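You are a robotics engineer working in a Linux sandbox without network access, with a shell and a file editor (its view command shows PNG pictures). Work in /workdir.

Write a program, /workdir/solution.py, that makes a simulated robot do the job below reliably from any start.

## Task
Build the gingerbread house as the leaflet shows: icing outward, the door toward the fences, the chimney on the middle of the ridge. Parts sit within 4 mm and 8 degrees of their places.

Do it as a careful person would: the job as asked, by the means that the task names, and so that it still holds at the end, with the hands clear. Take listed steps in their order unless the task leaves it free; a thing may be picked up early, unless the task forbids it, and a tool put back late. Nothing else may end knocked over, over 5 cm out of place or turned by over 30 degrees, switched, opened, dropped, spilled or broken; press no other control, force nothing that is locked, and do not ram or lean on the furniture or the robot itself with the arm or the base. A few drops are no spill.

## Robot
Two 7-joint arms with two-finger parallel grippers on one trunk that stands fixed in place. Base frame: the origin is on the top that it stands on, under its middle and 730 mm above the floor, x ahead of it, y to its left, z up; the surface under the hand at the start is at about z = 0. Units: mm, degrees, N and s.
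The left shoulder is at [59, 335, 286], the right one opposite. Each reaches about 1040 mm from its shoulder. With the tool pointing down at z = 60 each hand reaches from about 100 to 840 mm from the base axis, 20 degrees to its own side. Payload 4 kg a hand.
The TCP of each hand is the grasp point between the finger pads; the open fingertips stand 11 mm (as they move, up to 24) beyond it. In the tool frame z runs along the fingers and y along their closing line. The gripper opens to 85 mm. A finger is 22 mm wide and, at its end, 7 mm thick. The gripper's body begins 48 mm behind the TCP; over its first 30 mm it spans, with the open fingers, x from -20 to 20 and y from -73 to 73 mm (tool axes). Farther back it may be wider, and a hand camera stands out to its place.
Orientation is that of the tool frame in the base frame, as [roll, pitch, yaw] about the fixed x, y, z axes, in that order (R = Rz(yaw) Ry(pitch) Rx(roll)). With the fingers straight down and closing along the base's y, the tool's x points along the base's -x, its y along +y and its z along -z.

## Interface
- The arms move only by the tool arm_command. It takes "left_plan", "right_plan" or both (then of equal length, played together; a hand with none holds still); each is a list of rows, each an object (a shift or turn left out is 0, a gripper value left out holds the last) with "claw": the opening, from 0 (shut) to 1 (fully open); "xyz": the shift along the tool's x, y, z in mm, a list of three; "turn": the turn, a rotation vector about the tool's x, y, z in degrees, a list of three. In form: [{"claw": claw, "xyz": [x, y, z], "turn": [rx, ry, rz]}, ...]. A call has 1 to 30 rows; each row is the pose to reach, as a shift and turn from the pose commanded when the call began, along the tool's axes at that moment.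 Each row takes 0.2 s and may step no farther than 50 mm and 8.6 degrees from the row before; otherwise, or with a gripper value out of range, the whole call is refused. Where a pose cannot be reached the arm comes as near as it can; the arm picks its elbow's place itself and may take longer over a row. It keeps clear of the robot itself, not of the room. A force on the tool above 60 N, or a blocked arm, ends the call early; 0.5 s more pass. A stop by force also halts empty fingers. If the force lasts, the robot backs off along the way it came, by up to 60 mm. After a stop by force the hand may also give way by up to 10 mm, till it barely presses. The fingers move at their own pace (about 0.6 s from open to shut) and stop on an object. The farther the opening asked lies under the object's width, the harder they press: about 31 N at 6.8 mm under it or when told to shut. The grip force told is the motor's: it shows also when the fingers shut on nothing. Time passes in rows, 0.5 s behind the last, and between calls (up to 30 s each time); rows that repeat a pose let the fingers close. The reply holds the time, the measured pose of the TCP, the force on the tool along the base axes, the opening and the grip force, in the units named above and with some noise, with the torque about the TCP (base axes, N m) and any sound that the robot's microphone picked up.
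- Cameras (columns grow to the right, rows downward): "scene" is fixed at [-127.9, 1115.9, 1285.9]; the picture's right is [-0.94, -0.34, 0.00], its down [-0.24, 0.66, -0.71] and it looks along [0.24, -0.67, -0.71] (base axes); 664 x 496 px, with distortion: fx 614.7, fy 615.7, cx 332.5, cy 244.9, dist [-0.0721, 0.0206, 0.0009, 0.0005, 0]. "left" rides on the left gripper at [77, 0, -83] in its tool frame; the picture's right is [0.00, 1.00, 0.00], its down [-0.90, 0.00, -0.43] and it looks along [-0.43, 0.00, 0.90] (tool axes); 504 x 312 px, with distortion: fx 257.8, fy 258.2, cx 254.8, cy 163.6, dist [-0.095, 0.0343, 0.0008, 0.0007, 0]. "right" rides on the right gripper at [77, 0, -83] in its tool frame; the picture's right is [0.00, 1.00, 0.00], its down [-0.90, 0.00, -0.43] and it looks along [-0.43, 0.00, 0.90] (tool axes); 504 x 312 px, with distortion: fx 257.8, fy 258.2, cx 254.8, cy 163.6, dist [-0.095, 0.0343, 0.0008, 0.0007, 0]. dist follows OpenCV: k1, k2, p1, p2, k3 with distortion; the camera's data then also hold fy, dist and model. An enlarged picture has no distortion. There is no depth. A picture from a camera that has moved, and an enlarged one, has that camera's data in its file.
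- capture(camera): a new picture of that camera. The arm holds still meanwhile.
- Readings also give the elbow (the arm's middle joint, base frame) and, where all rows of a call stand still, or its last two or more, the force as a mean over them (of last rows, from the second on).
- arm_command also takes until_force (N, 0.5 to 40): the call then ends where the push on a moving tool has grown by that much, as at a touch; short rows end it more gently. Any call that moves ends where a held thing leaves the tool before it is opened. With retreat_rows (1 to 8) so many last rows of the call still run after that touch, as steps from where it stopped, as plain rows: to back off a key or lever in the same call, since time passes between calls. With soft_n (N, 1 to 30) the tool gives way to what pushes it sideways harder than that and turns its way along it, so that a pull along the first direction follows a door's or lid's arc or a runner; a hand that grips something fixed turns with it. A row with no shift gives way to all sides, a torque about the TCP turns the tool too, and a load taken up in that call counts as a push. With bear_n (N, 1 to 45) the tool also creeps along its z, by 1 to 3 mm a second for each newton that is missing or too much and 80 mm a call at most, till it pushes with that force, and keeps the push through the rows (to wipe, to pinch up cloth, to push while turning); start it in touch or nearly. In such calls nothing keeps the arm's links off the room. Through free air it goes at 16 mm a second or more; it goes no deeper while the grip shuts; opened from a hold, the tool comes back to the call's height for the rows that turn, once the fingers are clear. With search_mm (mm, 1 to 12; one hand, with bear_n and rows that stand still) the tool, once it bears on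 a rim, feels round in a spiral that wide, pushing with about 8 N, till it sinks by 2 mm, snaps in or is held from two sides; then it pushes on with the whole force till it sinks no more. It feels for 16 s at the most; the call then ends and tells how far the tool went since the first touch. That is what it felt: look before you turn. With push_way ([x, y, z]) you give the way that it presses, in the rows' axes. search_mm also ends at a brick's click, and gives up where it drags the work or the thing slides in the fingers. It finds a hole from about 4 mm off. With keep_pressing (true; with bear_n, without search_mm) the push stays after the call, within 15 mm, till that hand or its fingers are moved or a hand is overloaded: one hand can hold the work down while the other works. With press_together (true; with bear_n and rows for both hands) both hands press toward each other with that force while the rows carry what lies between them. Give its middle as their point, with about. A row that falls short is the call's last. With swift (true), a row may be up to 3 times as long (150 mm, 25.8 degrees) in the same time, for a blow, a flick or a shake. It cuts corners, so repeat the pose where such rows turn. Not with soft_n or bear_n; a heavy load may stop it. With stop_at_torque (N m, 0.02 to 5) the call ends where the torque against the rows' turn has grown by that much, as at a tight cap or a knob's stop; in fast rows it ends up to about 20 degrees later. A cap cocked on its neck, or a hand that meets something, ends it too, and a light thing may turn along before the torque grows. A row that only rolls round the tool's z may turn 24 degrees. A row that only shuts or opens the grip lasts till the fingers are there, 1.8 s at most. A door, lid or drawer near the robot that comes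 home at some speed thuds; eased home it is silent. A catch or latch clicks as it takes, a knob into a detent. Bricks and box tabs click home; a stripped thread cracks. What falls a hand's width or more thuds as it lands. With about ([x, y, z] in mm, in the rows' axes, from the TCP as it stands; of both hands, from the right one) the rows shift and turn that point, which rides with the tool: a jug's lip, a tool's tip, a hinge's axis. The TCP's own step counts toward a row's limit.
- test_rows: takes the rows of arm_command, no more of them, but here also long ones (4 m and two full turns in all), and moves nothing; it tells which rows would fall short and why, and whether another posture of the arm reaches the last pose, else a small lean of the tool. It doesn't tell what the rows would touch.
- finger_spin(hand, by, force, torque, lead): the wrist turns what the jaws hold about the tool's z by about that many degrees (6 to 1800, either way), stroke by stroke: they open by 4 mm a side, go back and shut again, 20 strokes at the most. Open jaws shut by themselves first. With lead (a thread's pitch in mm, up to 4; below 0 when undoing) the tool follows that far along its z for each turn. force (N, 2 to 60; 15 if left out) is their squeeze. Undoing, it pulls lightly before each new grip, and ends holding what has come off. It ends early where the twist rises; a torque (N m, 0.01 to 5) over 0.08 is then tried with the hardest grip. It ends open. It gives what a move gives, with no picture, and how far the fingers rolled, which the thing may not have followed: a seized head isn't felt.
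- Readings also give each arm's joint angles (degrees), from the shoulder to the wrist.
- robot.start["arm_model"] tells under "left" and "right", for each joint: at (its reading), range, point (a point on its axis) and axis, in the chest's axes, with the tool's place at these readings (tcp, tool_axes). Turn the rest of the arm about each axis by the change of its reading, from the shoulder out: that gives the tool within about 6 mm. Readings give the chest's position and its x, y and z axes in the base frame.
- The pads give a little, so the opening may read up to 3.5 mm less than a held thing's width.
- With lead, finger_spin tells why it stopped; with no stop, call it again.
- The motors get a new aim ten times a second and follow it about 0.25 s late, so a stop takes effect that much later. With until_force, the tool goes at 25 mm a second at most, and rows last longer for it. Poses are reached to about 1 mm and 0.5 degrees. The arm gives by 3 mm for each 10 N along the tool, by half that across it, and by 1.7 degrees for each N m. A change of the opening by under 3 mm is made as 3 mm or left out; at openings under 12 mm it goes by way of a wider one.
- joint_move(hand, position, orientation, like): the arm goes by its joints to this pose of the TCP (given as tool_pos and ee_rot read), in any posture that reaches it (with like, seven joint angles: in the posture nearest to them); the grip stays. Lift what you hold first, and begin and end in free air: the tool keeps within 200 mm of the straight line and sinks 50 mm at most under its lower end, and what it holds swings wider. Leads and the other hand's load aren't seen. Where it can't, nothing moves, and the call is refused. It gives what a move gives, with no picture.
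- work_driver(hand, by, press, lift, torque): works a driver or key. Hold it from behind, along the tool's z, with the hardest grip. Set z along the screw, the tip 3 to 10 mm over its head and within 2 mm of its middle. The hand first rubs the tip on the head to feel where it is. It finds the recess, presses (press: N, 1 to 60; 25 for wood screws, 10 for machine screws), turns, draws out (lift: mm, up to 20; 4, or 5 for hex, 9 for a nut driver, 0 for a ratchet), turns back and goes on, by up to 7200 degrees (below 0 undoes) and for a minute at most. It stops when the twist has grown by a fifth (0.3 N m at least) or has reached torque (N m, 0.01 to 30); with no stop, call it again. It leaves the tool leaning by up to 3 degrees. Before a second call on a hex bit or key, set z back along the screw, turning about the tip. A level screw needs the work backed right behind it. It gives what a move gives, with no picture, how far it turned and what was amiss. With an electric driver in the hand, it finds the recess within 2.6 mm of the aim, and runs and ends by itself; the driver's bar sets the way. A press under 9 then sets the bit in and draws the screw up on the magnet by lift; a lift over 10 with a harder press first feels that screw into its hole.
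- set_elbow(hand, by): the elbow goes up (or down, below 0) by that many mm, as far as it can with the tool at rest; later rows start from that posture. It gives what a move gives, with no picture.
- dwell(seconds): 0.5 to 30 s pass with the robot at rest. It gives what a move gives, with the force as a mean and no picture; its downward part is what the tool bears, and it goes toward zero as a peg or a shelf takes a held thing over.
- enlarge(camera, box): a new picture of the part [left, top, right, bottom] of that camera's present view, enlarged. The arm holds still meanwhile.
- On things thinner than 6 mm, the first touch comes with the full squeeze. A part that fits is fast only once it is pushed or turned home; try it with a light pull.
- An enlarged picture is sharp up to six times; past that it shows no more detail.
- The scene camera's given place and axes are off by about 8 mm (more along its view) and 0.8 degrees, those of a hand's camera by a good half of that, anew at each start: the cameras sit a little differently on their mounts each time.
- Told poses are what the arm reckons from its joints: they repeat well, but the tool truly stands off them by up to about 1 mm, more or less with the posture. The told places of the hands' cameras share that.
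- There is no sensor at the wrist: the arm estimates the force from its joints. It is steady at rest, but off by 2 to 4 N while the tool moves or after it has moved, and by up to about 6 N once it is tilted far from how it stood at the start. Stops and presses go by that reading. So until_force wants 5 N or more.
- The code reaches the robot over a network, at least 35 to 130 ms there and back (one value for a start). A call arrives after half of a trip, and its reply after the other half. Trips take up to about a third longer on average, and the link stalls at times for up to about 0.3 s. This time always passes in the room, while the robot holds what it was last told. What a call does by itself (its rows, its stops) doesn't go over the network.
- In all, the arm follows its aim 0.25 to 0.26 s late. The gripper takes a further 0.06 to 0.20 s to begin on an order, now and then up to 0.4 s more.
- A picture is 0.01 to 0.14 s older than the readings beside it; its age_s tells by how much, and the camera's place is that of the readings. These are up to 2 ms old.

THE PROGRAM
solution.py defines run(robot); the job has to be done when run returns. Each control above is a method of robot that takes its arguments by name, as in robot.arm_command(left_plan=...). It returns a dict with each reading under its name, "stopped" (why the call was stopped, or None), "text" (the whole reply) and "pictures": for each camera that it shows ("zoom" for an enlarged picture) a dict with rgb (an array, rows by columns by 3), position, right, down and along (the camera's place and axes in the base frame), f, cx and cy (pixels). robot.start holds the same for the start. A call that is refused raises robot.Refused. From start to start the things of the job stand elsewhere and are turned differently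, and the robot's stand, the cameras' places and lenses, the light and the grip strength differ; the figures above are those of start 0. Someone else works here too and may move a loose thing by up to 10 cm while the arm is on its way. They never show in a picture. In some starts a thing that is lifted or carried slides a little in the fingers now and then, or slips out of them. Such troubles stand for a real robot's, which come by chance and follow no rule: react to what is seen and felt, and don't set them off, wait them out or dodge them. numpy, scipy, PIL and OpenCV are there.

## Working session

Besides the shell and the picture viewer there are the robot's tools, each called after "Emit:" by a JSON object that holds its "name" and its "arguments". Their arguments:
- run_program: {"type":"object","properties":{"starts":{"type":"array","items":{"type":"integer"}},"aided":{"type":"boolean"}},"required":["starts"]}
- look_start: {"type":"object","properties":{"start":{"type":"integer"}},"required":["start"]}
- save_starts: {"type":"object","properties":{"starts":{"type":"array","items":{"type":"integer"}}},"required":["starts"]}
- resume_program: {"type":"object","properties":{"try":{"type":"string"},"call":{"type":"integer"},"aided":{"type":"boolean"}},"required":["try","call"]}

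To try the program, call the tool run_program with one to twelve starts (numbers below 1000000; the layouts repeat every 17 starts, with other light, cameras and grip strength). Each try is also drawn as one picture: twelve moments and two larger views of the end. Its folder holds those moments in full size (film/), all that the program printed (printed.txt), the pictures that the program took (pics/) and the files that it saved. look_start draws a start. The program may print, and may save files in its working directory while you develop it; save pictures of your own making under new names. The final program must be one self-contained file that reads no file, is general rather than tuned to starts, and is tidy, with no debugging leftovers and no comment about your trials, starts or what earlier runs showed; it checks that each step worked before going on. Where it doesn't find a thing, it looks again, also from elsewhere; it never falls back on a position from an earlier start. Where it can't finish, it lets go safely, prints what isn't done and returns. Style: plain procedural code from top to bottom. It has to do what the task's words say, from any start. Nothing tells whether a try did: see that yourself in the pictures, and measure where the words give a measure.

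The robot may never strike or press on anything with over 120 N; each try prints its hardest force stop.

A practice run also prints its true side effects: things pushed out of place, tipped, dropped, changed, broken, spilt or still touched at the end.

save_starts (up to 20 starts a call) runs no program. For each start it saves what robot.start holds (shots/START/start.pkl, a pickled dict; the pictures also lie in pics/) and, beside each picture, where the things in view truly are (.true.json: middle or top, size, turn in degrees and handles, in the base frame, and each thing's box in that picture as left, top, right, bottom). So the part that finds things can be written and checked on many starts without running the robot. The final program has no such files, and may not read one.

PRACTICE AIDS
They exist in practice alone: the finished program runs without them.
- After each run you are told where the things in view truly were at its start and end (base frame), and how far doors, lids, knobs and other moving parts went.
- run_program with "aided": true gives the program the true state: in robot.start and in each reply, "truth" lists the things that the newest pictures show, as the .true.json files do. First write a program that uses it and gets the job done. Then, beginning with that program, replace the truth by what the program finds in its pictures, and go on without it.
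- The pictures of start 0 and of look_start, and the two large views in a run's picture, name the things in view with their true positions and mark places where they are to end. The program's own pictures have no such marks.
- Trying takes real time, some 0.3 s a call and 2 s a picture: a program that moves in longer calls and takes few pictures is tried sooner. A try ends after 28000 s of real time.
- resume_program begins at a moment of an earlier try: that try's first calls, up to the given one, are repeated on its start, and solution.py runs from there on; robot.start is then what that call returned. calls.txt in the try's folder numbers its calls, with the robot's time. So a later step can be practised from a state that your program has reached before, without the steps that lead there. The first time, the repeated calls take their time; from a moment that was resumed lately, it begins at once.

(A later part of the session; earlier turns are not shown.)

```bash
cd /workdir/dev && wc -l *.py && cat a_head.py b_model.py
```

```text
    73 a_head.py
     9 b2.py
    13 b3.py
    17 b4.py
    14 b5.py
    12 b6.py
    10 b7.py
   199 b_model.py
    57 base.py
    29 bench.py
    22 c1.py
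   341 c_see.py
    95 d_arm.py
    14 e1.py
    36 e2.py
    35 e3.py
   119 e4.py
    64 e5.py
    61 e6.py
    27 e7.py
   225 e_move.py
   223 f_find.py
   468 g_build.py
    49 k.py
    85 mo.py
    83 mock.py
    15 mont.py
     2 show.py
   101 t.py
    21 thick.py
    31 vis.py
     8 x0.py
    21 x1.py
    16 x2.py
    27 x3.py
   112 z_log.py
  2734 total
"""Builds the gingerbread house.

Every piece has a small 3D model. The hand cameras are calibrated on the slotted base, the models are searched for
and fitted in their pictures, and each piece is picked, checked in the hand, set in its place and checked again.
Poses are 4 x 4 matrices in the robot's base frame; lengths are in mm and angles in degrees.
"""
from heapq import heappop, heappush
from itertools import islice, product

import cv2
import numpy as np
from scipy.ndimage import gaussian_filter1d
from scipy.spatial.distance import cdist
from scipy.spatial.transform import Rotation

SIDE = {'left': 1, 'right': -1}
OTHER = {'left': 'right', 'right': 'left'}
UP = np.array([0., 0, 1])
BOARD = 12.
S = {}


class Hitch(Exception):
    """A step did not work out."""


# ---------------------------------------------------------------- poses

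def shift(x=0., y=0., z=0.):
    T = np.eye(4)
    T[:3, 3] = x, y, z
    return T


def turn(x=0., y=0., z=0.):
    T = np.eye(4)
    T[:3, :3] = cv2.Rodrigues(np.radians([x, y, z]))[0]
    return T


def inv(T):
    return np.linalg.inv(T)


def put(T, points):
    return np.asarray(points, float) @ T[:3, :3].T + T[:3, 3]


def unit(v):
    return v / np.maximum(np.linalg.norm(v, axis=-1, keepdims=True), 1e-9)


def step_of(d):
    return shift(*d[:3]) @ turn(*d[3:])


def apart(A, B):
    """The shift and turn that lead from A to B, in the axes of A."""
    D = inv(A) @ B
    return np.r_[D[:3, 3], Rotation.from_matrix(D[:3, :3]).as_rotvec(degrees=True)]


def between(A, B, s):
    return A @ step_of(apart(A, B) * s)


def along_way(T, way, distance):
    return shift(*way * distance) @ T


def angle(a, b):
    return np.degrees(np.arccos(np.clip(unit(a) @ unit(b), -1, 1)))


# ---------------------------------------------------------------- models

BROWN, WHITE, RED, GREEN, YELLOW, ICING, AROUND = range(7)
OUTLINE, STRIPE, PATCH = range(3)
FLAT = turn(z=-90) @ turn(y=-90)


def ring(r, u=0., v=0., n=16):
    a = np.arange(n) * 2 * np.pi / n
    return np.c_[u + r * np.cos(a), v + r * np.sin(a)]


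def oblong(u0, u1, v0, v1):
    return np.array([(u0, v0), (u1, v0), (u1, v1), (u0, v1)], float)


def mirrored(half):
    return np.array(half + [(-u, v) for u, v in half[::-1] if u], float)


def side_normals(outline):
    return unit(np.roll(outline, -1, 0) - outline) @ [[0, -1], [1, 0]]


def slab(outline, half, colour=BROWN, at=np.eye(4), rounded=1.):
    """An outline in (y, z), drawn out along x, with rounded edges. It is kept as a core that swells by `rounded`."""
    after = side_normals(outline)
    before = np.roll(after, 1, 0)
    core = outline - rounded * (before + after) / (1 + (before * after).sum(1, keepdims=True))
    return dict(core=core, half=half - rounded, rounded=rounded, colour=colour, at=at,
                box=np.array([np.r_[-half, outline.min(0)], np.r_[half, outline.max(0)]]))


def block(outline, z0, z1, colour=BROWN, rounded=1.):
    """An outline in (x, y), drawn out along z."""
    return slab(outline, (z1 - z0) / 2, colour, shift(z=(z0 + z1) / 2) @ FLAT, rounded)


def outline_gap(outline, p):
    """Signed distance of 2D points from an outline, below 0 inside."""
    e = np.roll(outline, -1, 0) - outline
    w = p[:, None] - outline
    off = w - e * np.clip((w * e).sum(-1) / (e * e).sum(-1), 0, 1)[..., None]
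    side = e[:, 0] * w[..., 1] - e[:, 1] * w[..., 0]
    above, next_above = w[..., 1] >= 0, w[..., 1] >= e[:, 1]
    winding = (above & ~next_above & (side > 0)).sum(1) - (~above & next_above & (side < 0)).sum(1)
    return np.sqrt((off * off).sum(-1).min(1)) * np.where(winding, -1, 1)


def slab_gap(s, p):
    a, b = outline_gap(s['core'], p[:, 1:]), np.abs(p[:, 0]) - s['half']
    return np.hypot(np.maximum(a, 0), np.maximum(b, 0)) + np.minimum(np.maximum(a, b), 0) - s['rounded']


def along(line, pitch, closed=False):
    """Points and tangents along a 2D line."""
    line = np.array(line, float)
    for a, b in zip(line, np.roll(line, -1, 0) if closed else line[1:]):
        n = max(1, round(np.linalg.norm(b - a) / pitch))
        for i in range(n):
            yield a + (b - a) * (i + .5) / n, unit(b - a)


def spots(outline, pitch, low, high):
    """A grid of 2D points whose distance from the outline lies between low and high."""
    mid, reach = (outline.max(0) + outline.min(0)) / 2, np.ptp(outline, axis=0) / 2 + max(high, 0)
    u, v = (m + pitch * np.arange(-(r // pitch), r // pitch + 1) for m, r in zip(mid, reach))
    p = np.stack(np.meshgrid(u, v), -1).reshape(-1, 2)
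    d = outline_gap(outline, p)
    return p[(d > low) & (d < high)]


def model(slabs, stripes=(), patches=(), faces=(), same=(), pitch=3.):
    """A piece: its slabs, and the icing stripes and coloured patches that each of its iced faces carries.

    A face looks along its own -x. Edges are rows of point, tangent, two face normals, type, colour and size;
    marks are rows of point, normal and colour. same lists the turns that leave the piece looking alike.
    """
    edges, marks, skin = [], [], []
    front = np.array([-1., 0, 0])

    def edge(T, p, t, n1, n2, kind, colour, size):
        R = T[:3, :3]
        edges.append(np.r_[put(T, p), R @ t, R @ n1, R @ n2, kind, colour, size])

    def mark(T, x, points, normal, colour):
        marks.extend(np.r_[put(T, np.r_[x, p]), T[:3, :3] @ normal, colour] for p in points)

    for s in slabs:
        T, o, h, r = s['at'], s['core'], s['half'], s['rounded']
        out = np.c_[np.zeros(len(o)), side_normals(o)]
        for face in (front, -front):
            x = face[0] * h
            for p, t in along(o, pitch, True):
                edge(T, np.r_[x, p], np.r_[0, t], face, np.array([0, t[1], -t[0]]), OUTLINE, s['colour'], r)
            mark(T, face[0] * (h + r), spots(o, np.ptp(o, axis=0).min() / 7 + 1.5, -1e3, r / 2 - 1.5), face, s['colour'])
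            for corner, normal in zip(o, unit(out + face) if r > 2 else []):
                mark(T, x + r * normal[0], [corner + r * normal[1:]], normal, s['colour'])
            skin.extend(np.r_[put(T, np.r_[x, p]), r] for p in [*o, *(p for p, _ in along(o, 14, True) if r < 2)])
        for corner, n1, n2 in zip(o, np.roll(out, 1, 0), out):
            for p, _ in along([(-h, 0), (h, 0)], pitch):
                edge(T, np.r_[p[0], corner], front, n1, n2, OUTLINE, s['colour'], r)
        for p, t in along(o, 8, True):
            for q, _ in along([(-h, 0), (h, 0)], 8):
                mark(T, q[0], [p + r * np.array([t[1], -t[0]])], np.array([0, t[1], -t[0]]), s['colour'])
    plain = np.array(marks)
    marks = []
    for T in faces:
        for line in stripes:
            for p, t in along(line, pitch):
                edge(T, np.r_[-.7, p], np.r_[0, t], front, front, STRIPE, WHITE, 0)
            mark(T, -.7, [p for p, _ in along(line, 2 * pitch)], front, ICING)
        for o, colour, height in patches:
            for p, t in along(o, pitch, True):
                edge(T, np.r_[-height, p], np.r_[0, t], front, np.array([0, t[1], -t[0]]), PATCH, colour, 0)
            mark(T, -height, spots(o, np.ptp(o, axis=0).min() / 5, -1e3, -1.5), front, colour)
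        local = put(inv(T), plain[:, :3])
        bare = np.abs(local[:, 0]) > .1
        drawn = [p for line in stripes for p, _ in along(line, 1)]
        near = np.linalg.norm(local[:, None, 1:] - drawn, axis=-1).min(1) if drawn else np.full(len(local), 9.)
        for o, _, _ in patches:
            near = np.minimum(near, outline_gap(o, local[:, 1:]))
        plain = plain[bare | (near > 3.5)]
    marks = np.array([*plain, *marks])
    free = np.min([slab_gap(s, put(inv(s['at']), marks[:, :3] + marks[:, 3:6] * .5)) for s in slabs], 0) > 0
    skin = np.array(skin)
    mid = ((skin[:, :3] + skin[:, 3:]).max(0) + (skin[:, :3] - skin[:, 3:]).min(0)) / 2
    return dict(slabs=slabs, edges=np.array(edges), marks=marks[free], skin=skin, mid=mid,
                radius=(np.linalg.norm(skin[:, :3] - mid, axis=1) + skin[:, 3]).max(), same=[np.eye(4), *same])


def window(u, v, size):
    h = size / 2
    frame = oblong(u - h, u + h, v - h, v + h)
    return [[*frame, frame[0]], [(u - h, v), (u + h, v)], [(u, v - h), (u, v + h)]]


def base_model():
    m = model([block(oblong(-107.5, 107.5, -130, 130), -22, 0, WHITE, 0)], pitch=7.)
    holes = [np.array([(-18.9, -60.9), (-11.1, -60.9), (-11.1, -60.4), (81.1, -60.4), (81.1, -60.9), (88.9, -60.9),
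                       (88.9, 60.9), (81.1, 60.9), (81.1, 60.4), (-11.1, 60.4), (-11.1, 60.9), (-18.9, 60.9)]),
             oblong(-11.1, 81.1, -52.6, 52.6)[::-1], ring(5.4, -53, 40)]
    for side in (1, -1):
        holes += [oblong(-53.9, -46.1, 98 * side - 9.9, 98 * side + 9.9),
                  oblong(-90.9, -83.1, 55 * side - 35.9, 55 * side + 35.9)]
    rims = [np.r_[p, 0, t, 0, 0, 0, 1, -t[1], t[0], 0, PATCH, WHITE, 0] for o in holes for p, t in along(o, 3.5, True)
            if len(o) != 12 or abs(abs(p[1]) - 60.65) > .01]
    border = [np.r_[p, 0, t, 0, 0, 0, 1, t[1], -t[0], 0, PATCH, WHITE, 0]
              for p, t in along(m['slabs'][0]['core'], 7, True)]
    m['edges'] = np.array(rims + border)
    slots = [np.r_[e[:3] + 3.9 * e[9:12], 0, 0, 1, AROUND] for e in rims[::4]]
    top = [np.r_[e[:3] - 9 * e[9:12], 0, 0, 1, WHITE] for e in rims[::6] + border[::2]]
    m['marks'] = np.array(top + slots + [np.r_[e[:3] + 9 * e[9:12], 0, 0, 1, AROUND] for e in border[::2]])
    return m


def lamp_model():
    m = model([block(ring(4.75), 0, 62, RED), block(ring(8.8), 58.5, 76, YELLOW, 8.5)],
              same=[turn(z=a) for a in range(30, 360, 30)], pitch=1.5)
    m['marks'][m['marks'][:, 6] == RED, 6] = ICING
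    height, bands = m['edges'][:, 2], 17.4 + 8.86 * np.arange(5)
    bare = np.abs(height[:, None] - bands).min(1) > 2.5
    rings = [np.r_[p, z, t, 0, unit(p), 0, unit(p), 0, STRIPE, WHITE, 0] for z in bands for p, t in along(ring(5), 2, True)]
    m['edges'] = np.vstack([m['edges'][bare], rings])
    return m


def make_models():
    face, back = shift(x=-3.5), turn(z=180)
    gable = slab(mirrored([(60, 0), (60, 45.7), (84.4, 72), (77.6, 77.4), (70.5, 68.8), (0, 128)]), 3.5)
    zigzag = [(u + 9.17 * i, v - (u + 9.17 * i) * .839) for i in range(6) for u, v in ((2.6, 120.5), (5.2, 116.7))]
    trim = [zigzag, [(-u, v) for u, v in zigzag]]
    arch = [(17.5, 15), *ring(17.5, 0, 52, 12)[:7], (-17.5, 15)]
    door = np.array([(-15, 15), (15, 15), *ring(15, 0, 52, 12)[:7]])
    lattice = [[(max(-59.5, k - 40), s * (max(-59.5, k - 40) - k)), (min(59.5, k + 40), s * (min(59.5, k + 40) - k))]
               for k in range(-78, 79, 26) for s in (1, -1)]
    fir = mirrored([(9, 0), (9, 18), (26, 18), (14.5, 38), (21.3, 38), (10.2, 56), (16, 56), (0, 82.5)])
    boughs = mirrored([(22, 20), (12, 39), (17.5, 39), (8, 57), (13, 57), (0, 80)])
    posts = [[(u, 16), (u, 36)] for u in range(-28, 29, 14)] + [[(-31, 28), (31, 28)]]
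    notched = np.array([(-16, 0), (-13, 0), (0, 10.8), (13, 0), (16, 0), (16, 43), (-16, 43)])
    return {
        'base': base_model(),
        'door gable': model([gable], trim + [arch] + window(39, 48, 20) + window(-39, 48, 20),
                            [(door, RED, 2), (ring(6, 0, 98, 12), RED, 1)], [face]),
        'window gable': model([gable], trim + window(0, 50, 32), [(ring(6, 0, 98, 12), GREEN, 1)], [face]),
        'wall': model([slab(oblong(-45, 45, 0, 73), 3.5)], window(20, 40, 24) + window(-20, 40, 24), [], [face]),
        'roof': model([block(oblong(-45.5, 45.5, -65, 65), 0, 7), block(ring(10.7), 1, 25, RED, 4.5)],
                      lattice, [], [shift(z=7) @ turn(y=90)], [back], 4.),
        'chimney': model([slab(notched, 13), block(oblong(-14.5, 14.5, -17.5, 17.5), 43, 47, WHITE)], same=[back], pitch=2.),
        'fir': model([slab(fir, 3.5)], [], [(boughs, GREEN, .3)], [face, back @ face], [back]),
        'lamp': lamp_model(),
        'fence': model([slab(oblong(-35, 35, 0, 40), 3.5)], posts, [], [face, back @ face], [back]),
    }


MODELS = make_models()
FOOT = {'door gable': 60, 'window gable': 60, 'wall': 45, 'fence': 35, 'fir': 9, 'lamp': 3}
```

```bash
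cd /workdir/dev && cat c_see.py
```

```text
# ---------------------------------------------------------------- pictures

def make_view(picture, hand, balls):
    """A picture without distortion, with its camera and the balls that stand for the robot at that moment."""
    f, cx, cy = picture['f'], picture['cx'] - .5, picture['cy'] - .5
    K = np.array([[f, 0, cx], [0, picture.get('fy', f), cy], [0, 0, 1]])
    image = np.ascontiguousarray(picture['rgb'])
    inside = np.ones(image.shape[:2], np.uint8)
    if picture.get('dist') is not None:
        size = (int(image.shape[1] * 2.15), int(image.shape[0] * 2.15))
        lens, K = K, np.array([[2 * f, 0, size[0] / 2], [0, 2 * f, size[1] / 2], [0, 0, 1]])
        maps = cv2.initUndistortRectifyMap(lens, np.array(picture['dist'], float), None, K, size, cv2.CV_32FC1)
        image = cv2.remap(image, *maps, cv2.INTER_CUBIC, borderMode=cv2.BORDER_REPLICATE)
        inside = cv2.remap(inside, *maps, cv2.INTER_NEAREST)
    told = shift(*picture['position'])
    u, _, v = np.linalg.svd(np.array([picture['right'], picture['down'], picture['along']], float).T)
    told[:3, :3] = u @ v
    inside = cv2.erode(inside, np.ones((9, 9), np.uint8), borderValue=0)
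    return dict(image=cv2.GaussianBlur(image, (0, 0), .8), inside=inside, K=K, told=told, hand=hand, balls=balls,
                camera=told @ step_of(S['mount'][hand]))


def project(K, camera, points):
    p = put(inv(camera), points) @ K.T
    return p[..., :2] / np.maximum(p[..., 2:], 1e-3), p[..., 2]


def sample(image, pixels):
    pixels = np.clip(pixels, -1e4, 1e4).astype(np.float32)
    return cv2.remap(image, pixels.reshape(len(pixels), -1, 2), None, cv2.INTER_LINEAR)


def soft(x, low, high):
    return np.clip((x - low) / (high - low), 0, 1)


def tints(rgb, hand):
    """How much each pixel looks like gingerbread, icing, red, green and yellow candy."""
    r, g, b = np.moveaxis(rgb.astype(np.float32) * S['balance'][hand] + np.float32(3), -1, 0)
    red, warm = (r - g) / (r + g), (g - b) / (g + b)
    lit = soft(r + g + b, 30, 60)
    candy, sour = soft(red - warm, .14, .28), soft(red - warm, -.16, -.3)
    return np.stack([soft(1.5 * red - .5 * warm, .09, .27) * (1 - candy) * (1 - sour) * lit,
                     soft(red + warm, .2, .08) * soft(r + g + b, 150, 260),
                     candy * lit, soft(red, .04, -.05) * soft(warm, .12, .22) * lit,
                     sour * soft(red, .02, .06) * soft(red, .32, .2)], -1)


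def solids_of(kind, T):
    return [(s, T @ s['at']) for s in MODELS[kind]['slabs']]


def hidden(points, view, solids):
    """Which points the solids or the robot hide from the camera."""
    eye = view['camera'][:3, 3]
    reach = np.linalg.norm(eye - points, axis=1)
    rays = (eye - points) / reach[:, None]
    to = view['balls'][:, :3] - points[:, None]
    t = np.einsum('nbk,nk->nb', to, rays)
    out = ((t > 0) & (t < reach[:, None]) & ((to * to).sum(-1) - t * t < view['balls'][:, 3] ** 2)).any(1)
    for s, T in solids:
        p, d = put(inv(T), points), rays @ T[:3, :3]
        ends = (s['box'][:, None] - p) / np.where(np.abs(d) < 1e-6, 1e-6, d)
        near, far = np.maximum(ends.min(0).max(1), 0), np.minimum(ends.max(0).min(1), reach)
        i = np.flatnonzero((far - near > .3) & ~out)
        if len(i):
            t = near[i, None] + (far - near)[i, None] * np.linspace(.05, .95, 8)
            q = (p[i, None] + d[i, None] * t[..., None]).reshape(-1, 3)
            out[i] = (slab_gap(s, q).reshape(len(i), -1) < -.15).any(1)
    return out


def facing_edges(kind, eye):
    """The model's edges that show from eye, their places and the way that leads out across each."""
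    E = MODELS[kind]['edges']
    sight = unit(eye - E[:, :3])
    f1, f2 = (sight * E[:, 6:9]).sum(1), (sight * E[:, 9:12]).sum(1)
    keep = np.where(E[:, 12] == OUTLINE, f1 * f2 < 0, f1 > .25) & (np.abs((sight * E[:, 3:6]).sum(1)) < .9)
    E = E[keep]
    across = unit(np.cross(sight[keep], E[:, 3:6]))
    outward = E[:, 9:12] + E[:, 6:9] * (E[:, 12:13] == OUTLINE)
    across *= np.where((across * outward).sum(1) < 0, -1, 1)[:, None]
    return E, E[:, :3] + E[:, 14:15] * across, across


def match(kind, T, view, solids, reach):
    """Seeks each visible edge of a model within reach of where it should lie in a picture.

    Gives rows of the model's point, the edge's normal in the picture, where along that normal it was found,
    mm per pixel, and how sure that is (0 where nothing was found).
    """
    E, local, across = facing_edges(kind, put(inv(T), view['camera'][:3, 3]))
    P = put(T, local)
    pixel, depth = project(view['K'], view['camera'], P)
    keep = (depth > 40) & (sample(view['inside'], pixel)[:, 0] > 0) if len(P) else np.zeros(0, bool)
    if keep.any():
        lifted = local + np.where(E[:, 12:13] == OUTLINE, across * .8, E[:, 6:9] * .5)
        keep[keep] = ~hidden(put(T, lifted[keep]), view, solids_of(kind, T) + solids)
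    if keep.sum() < 3:
        return np.zeros((0, 8))
    E, local, P, pixel, depth, across = E[keep], local[keep], P[keep], pixel[keep], depth[keep], across[keep]
    tangent = unit(project(view['K'], view['camera'], P + E[:, 3:6] @ T[:3, :3].T)[0] - pixel)
    normal = tangent @ [[0, 1], [-1, 0]]
    normal *= np.sign(((project(view['K'], view['camera'], P + across @ T[:3, :3].T)[0] - pixel) * normal).sum(1))[:, None]
    scale = depth / view['K'][0, 0]
    pitch = max(.15, np.median(scale) * .6)
    side = int(round(max(1.3, 2.6 * np.median(scale)) / pitch))
    n = int(np.ceil(reach / pitch)) + 2 * side
    offsets = np.arange(-n, n + 1) * pitch
    line = pixel[:, None] + normal[:, None] * (offsets / scale[:, None])[..., None]
    rgb = np.mean([sample(view['image'], line + (tangent * a / scale[:, None])[:, None]) for a in (-.7, 0, .7)], 0)
    rgb = gaussian_filter1d(rgb, 1., axis=1)
    rows, colour = np.arange(len(E)), E[:, 13].astype(int)
    every = tints(rgb, view['hand'])
    tint, brown = every[rows, :, colour], every[..., BROWN]
    in_shade = np.isin(colour, (RED, YELLOW))[:, None] * brown + ((colour == WHITE) & (E[:, 12] == OUTLINE))[:, None] * (1 - brown)
    inner, outer = soft(np.roll(tint + .4 * in_shade, side, 1), .1, .6), np.roll(tint, -side, 1)
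    level = np.log(rgb + 12)
    jump = np.roll(level, side, 1) - np.roll(level, -side, 1)
    contrast = np.linalg.norm(jump, axis=-1) + 2 * np.abs(jump[..., 0] - jump[..., 1])
    shape = np.linalg.norm(np.gradient(rgb, axis=1), axis=-1)
    strength = soft(contrast, .08, .6) * inner * (1 - np.where(colour == BROWN, .5, .8)[:, None] * outer)
    pale = (colour == WHITE) & (E[:, 12] != STRIPE)
    shape[pale] = -np.gradient(rgb[pale, :, 2], axis=1)
    strength[pale] = (soft(jump[..., 2], .04, .3) * inner)[pale]
    thin = E[:, 12] == STRIPE
    wide = int(round(side * .6 + 1.1 / pitch))
    blue = gaussian_filter1d(rgb[thin, :, 2], .6 / pitch, axis=1)
    shape[thin] = 2 * blue - np.roll(blue, wide, 1) - np.roll(blue, -wide, 1)
    strength[thin] = soft(np.log((blue + 12) / (np.maximum(np.roll(blue, wide, 1), np.roll(blue, -wide, 1)) + 12)), .04, .3)
    peak = (shape >= np.roll(shape, 1, 1)) & (shape > np.roll(shape, -1, 1)) & (np.abs(offsets) <= reach)
    peak &= shape > .45 * np.max([np.roll(shape, k, 1) for k in range(-side, side + 1)], 0)
    best = np.argmax(peak * strength * (1 - .5 * (offsets / reach) ** 2), 1).clip(1, 2 * n - 1)
    a, b, c = shape[rows, best - 1], shape[rows, best], shape[rows, best + 1]
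    found = offsets[best] + pitch * np.clip(.5 * (a - c) / np.minimum(a - 2 * b + c, -1e-6), -.5, .5)
    return np.c_[local, normal, (pixel * normal).sum(1) + found / scale, scale, (peak * strength)[rows, best]]


def misses(rows, T, K, camera):
    """How far, in mm, the model's edges lie from those found."""
    return ((project(K, camera, put(T, rows[:, :3]))[0] * rows[:, 3:5]).sum(1) - rows[:, 5]) * rows[:, 6]


def settle(residuals, weights, slack, x, scale):
    """Robust Gauss-Newton steps from x; slack tells how far each unknown is expected to lie from 0."""
    for _ in range(4):
        r = residuals(x)
        J = np.array([residuals(x + .01 * e) - r for e in np.eye(len(x))]).T / .01
        w = weights / (1 + (r / scale) ** 2) ** 2 / (2 * scale) ** 2
        x = x - np.linalg.solve(J.T @ (J * w[:, None]) + np.diag(1 / slack ** 2), J.T @ (w * r) + x / slack ** 2)
    return x


def fit(kind, T, views, solids, slack=(8, 8, 8, 8, 8, 8), reaches=(6, 4, 2.5, 1.5, 1.5), about=None):
    """Fits a model's pose to pictures. Gives the pose, the share of its visible edges found there, and their number.

    slack is along and about the axes of the pose `about`, by default the base frame's axes at the model's middle.
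    """
    about = shift(*put(T, MODELS[kind]['mid'])) if about is None else about
    rest, x = inv(about) @ T, np.zeros(6)
    for reach in reaches:
        found = [(match(kind, T, v, solids, reach), v) for v in views]
        found = [(rows, v) for rows, v in found if len(rows)]
        if not found:
            return T, 0., 0
        every = np.vstack([rows for rows, _ in found])

        def residuals(x):
            pose = about @ step_of(x) @ rest
            return np.concatenate([misses(rows, pose, v['K'], v['camera']) for rows, v in found])

        x = settle(residuals, every[:, 7] / (.5 + every[:, 6]) ** 2, np.array(slack, float), x, reach / 2.5)
        T = about @ step_of(x) @ rest
    return T, float(np.mean(soft(every[:, 7], 0, .3) * soft(np.abs(residuals(x)), 1.3, .6))), len(every)


def calibrate(hand, views, base):
    """Finds how a hand's camera sits on its mount, and the base, from several views of the base."""
    x = np.r_[S['mount'][hand], np.zeros(6), np.zeros(3 * len(views))]
    slack = np.r_[[5] * 3, [.8] * 3, 20, 20, 10, .05, .05, 10, [.15] * 3 * len(views)]

    def camera(x, i):
        return shift(*x[12 + 3 * i:15 + 3 * i]) @ views[i]['told'] @ step_of(x[:6])

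    for reach in (12, 8, 5, 3, 2, 1.5):
        for i, v in enumerate(views):
            v['camera'] = camera(x, i)
        found = [match('base', base @ step_of(x[6:12]), v, [], reach) for v in views]

        def residuals(x):
            pose = base @ step_of(x[6:12])
            return np.concatenate([misses(rows, pose, views[i]['K'], camera(x, i)) for i, rows in enumerate(found)])

        weights = np.concatenate([rows[:, 7] for rows in found])
        x = settle(residuals, weights, slack, x, reach / 2.5)
    S['mount'][hand] = x[:6]
    for v in views:
        v['camera'] = v['told'] @ step_of(x[:6])
    return base @ step_of(x[6:12]), np.mean((weights > .2) & (np.abs(residuals(x)) < .8))


def white_balance(hand, views, base):
    marks = MODELS['base']['marks']
    top = put(base, marks[marks[:, 6] == WHITE, :3])
    rgb = np.vstack([sample(v['image'], project(v['K'], v['camera'], top)[0])[:, 0] for v in views]).astype(float)
    rgb = rgb[rgb.min(1) > 60]
    rgb = rgb[rgb.max(1) <= max(250, np.percentile(rgb.max(1), 20))]
    cast = np.median(rgb / rgb.mean(1, keepdims=True), 0)
    S['balance'][hand] = (1 / cast).astype(np.float32)


def tint_map(view):
    """The tints of a picture at half its size; thin pale lines count as icing."""
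    if 'tints' not in view:
        rgb = cv2.pyrDown(view['image'])
        t = tints(rgb, view['hand'])
        blue = np.log(rgb[..., 2] + np.float32(12))
        size = int(view['K'][0, 0] / 170) * 2 + 1
        line = soft(cv2.morphologyEx(blue, cv2.MORPH_TOPHAT, np.ones((size, size), np.uint8)), .12, .55)
        t[..., WHITE] *= soft(cv2.morphologyEx(blue, cv2.MORPH_BLACKHAT, np.ones((2 * size + 1,) * 2, np.uint8)), .3, .1)
        line = cv2.dilate(line, np.ones((2, 2), np.uint8)) * (1 - t[..., RED])
        t[..., WHITE] = np.maximum(t[..., WHITE], line)
        t = np.dstack([t, line]) * view['inside'][::2, ::2, None]
        view['tints'] = cv2.GaussianBlur(t.astype(np.float32), (0, 0), view['K'][0, 0] / 600)
    return view['tints']


def uncovered(view, solids):
    """A mask at the size of the tints that is 0 where the solids show."""
    mask = view['inside'][::2, ::2].copy()
    for s, T in solids:
        ends = [project(view['K'], view['camera'], put(T, np.c_[np.full(len(s['core']), x), s['core']])) for x in s['box'][:, 0]]
        depth = min(d.min() for _, d in ends)
        if depth > 30:
            a, b = (np.round(p / 2).astype(np.int32) for p, _ in ends)
            for shape in [a, b, *np.stack([a, np.roll(a, 1, 0), np.roll(b, 1, 0), b], 1)]:
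                cv2.fillPoly(mask, [shape], 0)
                cv2.polylines(mask, [shape], True, 0, int((s['rounded'] + 1) * view['K'][0, 0] / depth) + 1)
    return mask


def unexplained(view, solids):
    """The tints of a picture without the known pieces and the base's white, and last where anything can be seen."""
    mask = uncovered(view, [(s, T) for s, T in solids if s['colour'] != WHITE or s['half'] < 5])
    for ball, (pixel, depth) in zip(view['balls'], zip(*project(view['K'], view['camera'], view['balls'][:, :3]))):
        if depth > ball[3] + 15 and ball[2] > 150:
            cv2.circle(mask, np.round(pixel / 2).astype(int).tolist(), int(ball[3] * view['K'][0, 0] / depth / 2), 0, -1)
    t = np.dstack([tint_map(view), np.ones_like(mask)]) * mask[..., None]
    t[..., WHITE] *= uncovered(view, solids)
    return t.astype(np.float32)


def template(kind, T, eye):
    """Points, tints and weights that give a high sum where the model stands as T."""
    eye = put(inv(T), eye)
    marks = MODELS[kind]['marks']
    marks = marks[(unit(eye - marks[:, :3]) * marks[:, 3:6]).sum(1) > .15]
    E, local, across = facing_edges(kind, eye)
    rim = np.c_[local + 5 * across, E[:, 13]][E[:, 12] == OUTLINE][::2]
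    rows = [np.zeros((0, 5))]
    for colour in set(marks[:, 6]) - {AROUND}:
        own = marks[marks[:, 6] == colour, :3]
        rest = np.vstack([rim[rim[:, 3] == colour, :3], marks[marks[:, 6] != colour, :3]])
        for points, weight in ((own, 1), (rest, -1)):
            points = points[::len(points) // 70 + 1]
            if len(points):
                rows.append(np.c_[points, np.tile([colour, weight * min(1, len(own) / 12) / len(points)], (len(points), 1))])
    rows = np.vstack(rows)
    return put(T, rows[:, :3]), rows[:, 3].astype(int), rows[:, 4].astype(np.float32)


def sweep(kind, rests, views, solids, region, count):
    """Slides a model over region (x0, x1, y0, y1) in each of its resting poses; gives the likeliest poses."""
    cell, n = 3., 50
    pad = int(MODELS[kind]['radius'] / cell) + 5
    hits, maps = [], [unexplained(v, solids) for v in views]
    for x0 in np.arange(region[0], region[1], n * cell):
        for y0 in np.arange(region[2], region[3], n * cell):
            middle = shift(x0 + n * cell / 2, y0 + n * cell / 2)
            score, cover = np.zeros((2, len(rests), AROUND, n, n), np.float32)
            for v, tint in zip(views, maps):
                onto = np.diag([.5, .5, 1]) @ v['K'] @ inv(v['camera'])[:3]
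                corners = put(middle, np.c_[ring(60, n=6), np.full(6, 30)])
                pixel, depth = project(v['K'], v['camera'], corners)
                if not (sample(v['inside'], pixel)[:, 0] * (depth > 50) * (depth < 600)).any():
                    continue
                shapes = [template(kind, middle @ T, v['camera'][:3, 3]) for T in rests]
                cells = [np.round((p - middle[:3, 3]) / cell).astype(int) for p, _, _ in shapes]
                levels = np.unique(np.concatenate([c[:, 2] for c in cells]))
                planes = [onto @ [[cell, 0, x0 - pad * cell], [0, cell, y0 - pad * cell], [0, 0, z * cell], [0, 0, 1]] for z in levels]
                stack = np.array([cv2.warpPerspective(tint, H, (n + 2 * pad,) * 2, flags=cv2.INTER_LINEAR | cv2.WARP_INVERSE_MAP)
                                  for H in planes]).transpose(0, 3, 1, 2).copy()
                windows = np.lib.stride_tricks.sliding_window_view(stack, (n, n), (2, 3))
                for k, (c, (_, colour, weight)) in enumerate(zip(cells, shapes)):
                    j, i = (c[:, :2] + pad).clip(0, 2 * pad).T
                    level = np.searchsorted(levels, c[:, 2])
                    for t in set(colour):
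                        m = colour == t
                        score[k, t] += np.einsum('m,mij->ij', weight[m], windows[level[m], t, i[m], j[m]])
                        m = np.flatnonzero(m & (weight > 0))
                        cover[k, t] += weight[m].sum() * windows[level[m[::6]], AROUND, i[m[::6]], j[m[::6]]].mean(0)
            say = cover / (cover + .3)
            score = np.exp((say * np.log(np.maximum(score / (cover + .5), 0) + .03)).sum(1) / (say.sum(1) + 1e-3)) * say.max(1)
            best = score.max(0)
            for i, j in np.argwhere((best == cv2.dilate(best, np.ones((7, 7), np.uint8))) & (best > .08)):
                hits.append((best[i, j], shift(x0 + j * cell, y0 + i * cell) @ rests[score[:, i, j].argmax()]))
    kept = []
    for score, T in sorted(hits, key=lambda h: -h[0]):
        if len(kept) < count and all(np.linalg.norm(put(T, MODELS[kind]['mid']) - put(K, MODELS[kind]['mid'])) > 10 for _, K in kept):
            kept.append((score, T))
    return kept


def looks_right(kind, T, views, solids):
    """How well the colours in the pictures agree with a model at this pose, from 0 to 1; the hand's shade is left out."""
    marks = MODELS[kind]['marks']
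    marks = marks[marks[:, 6] != AROUND]
    points, seen = put(T, marks[:, :3] + .6 * marks[:, 3:6]), []
    for v in views:
        pixel, depth = project(v['K'], v['camera'], points)
        ok = (unit(v['camera'][:3, 3] - points) * (marks[:, 3:6] @ T[:3, :3].T)).sum(1) > .3
        ok &= (depth > 40) & (sample(v['inside'], pixel)[:, 0] > 0)
        ok &= (marks[:, 6] == BROWN) | (ball_gap(np.c_[points, np.zeros(len(points))], v['balls']) > 18)
        if ok.any():
            ok[ok] = ~hidden(points[ok], v, solids_of(kind, T) + solids)
        if ok.any():
            colour = marks[ok, 6].astype(int)
            seen.append(np.c_[colour, sample(tint_map(v), pixel[ok] / 2)[np.arange(ok.sum()), 0, colour]])
    seen = np.vstack(seen + [np.zeros((0, 2))])
    shares = [soft(seen[seen[:, 0] == c, 1].mean(), .03, .45) for c in range(AROUND) if (seen[:, 0] == c).sum() > 7]
    return float(np.prod(shares) ** .5) if shares else .3


def resting(kind, tip, floor, yaws):
    """Poses of a model tipped by `tip`, on a floor, with its middle over the origin, one for each yaw."""
    m = MODELS[kind]
    skin = moved_balls(tip, m['skin'])
    rest = shift(*-put(tip, m['mid'])[:2], floor - (skin[:, 2] - skin[:, 3]).min()) @ tip
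    return [turn(z=yaw) @ rest for yaw in yaws]
```

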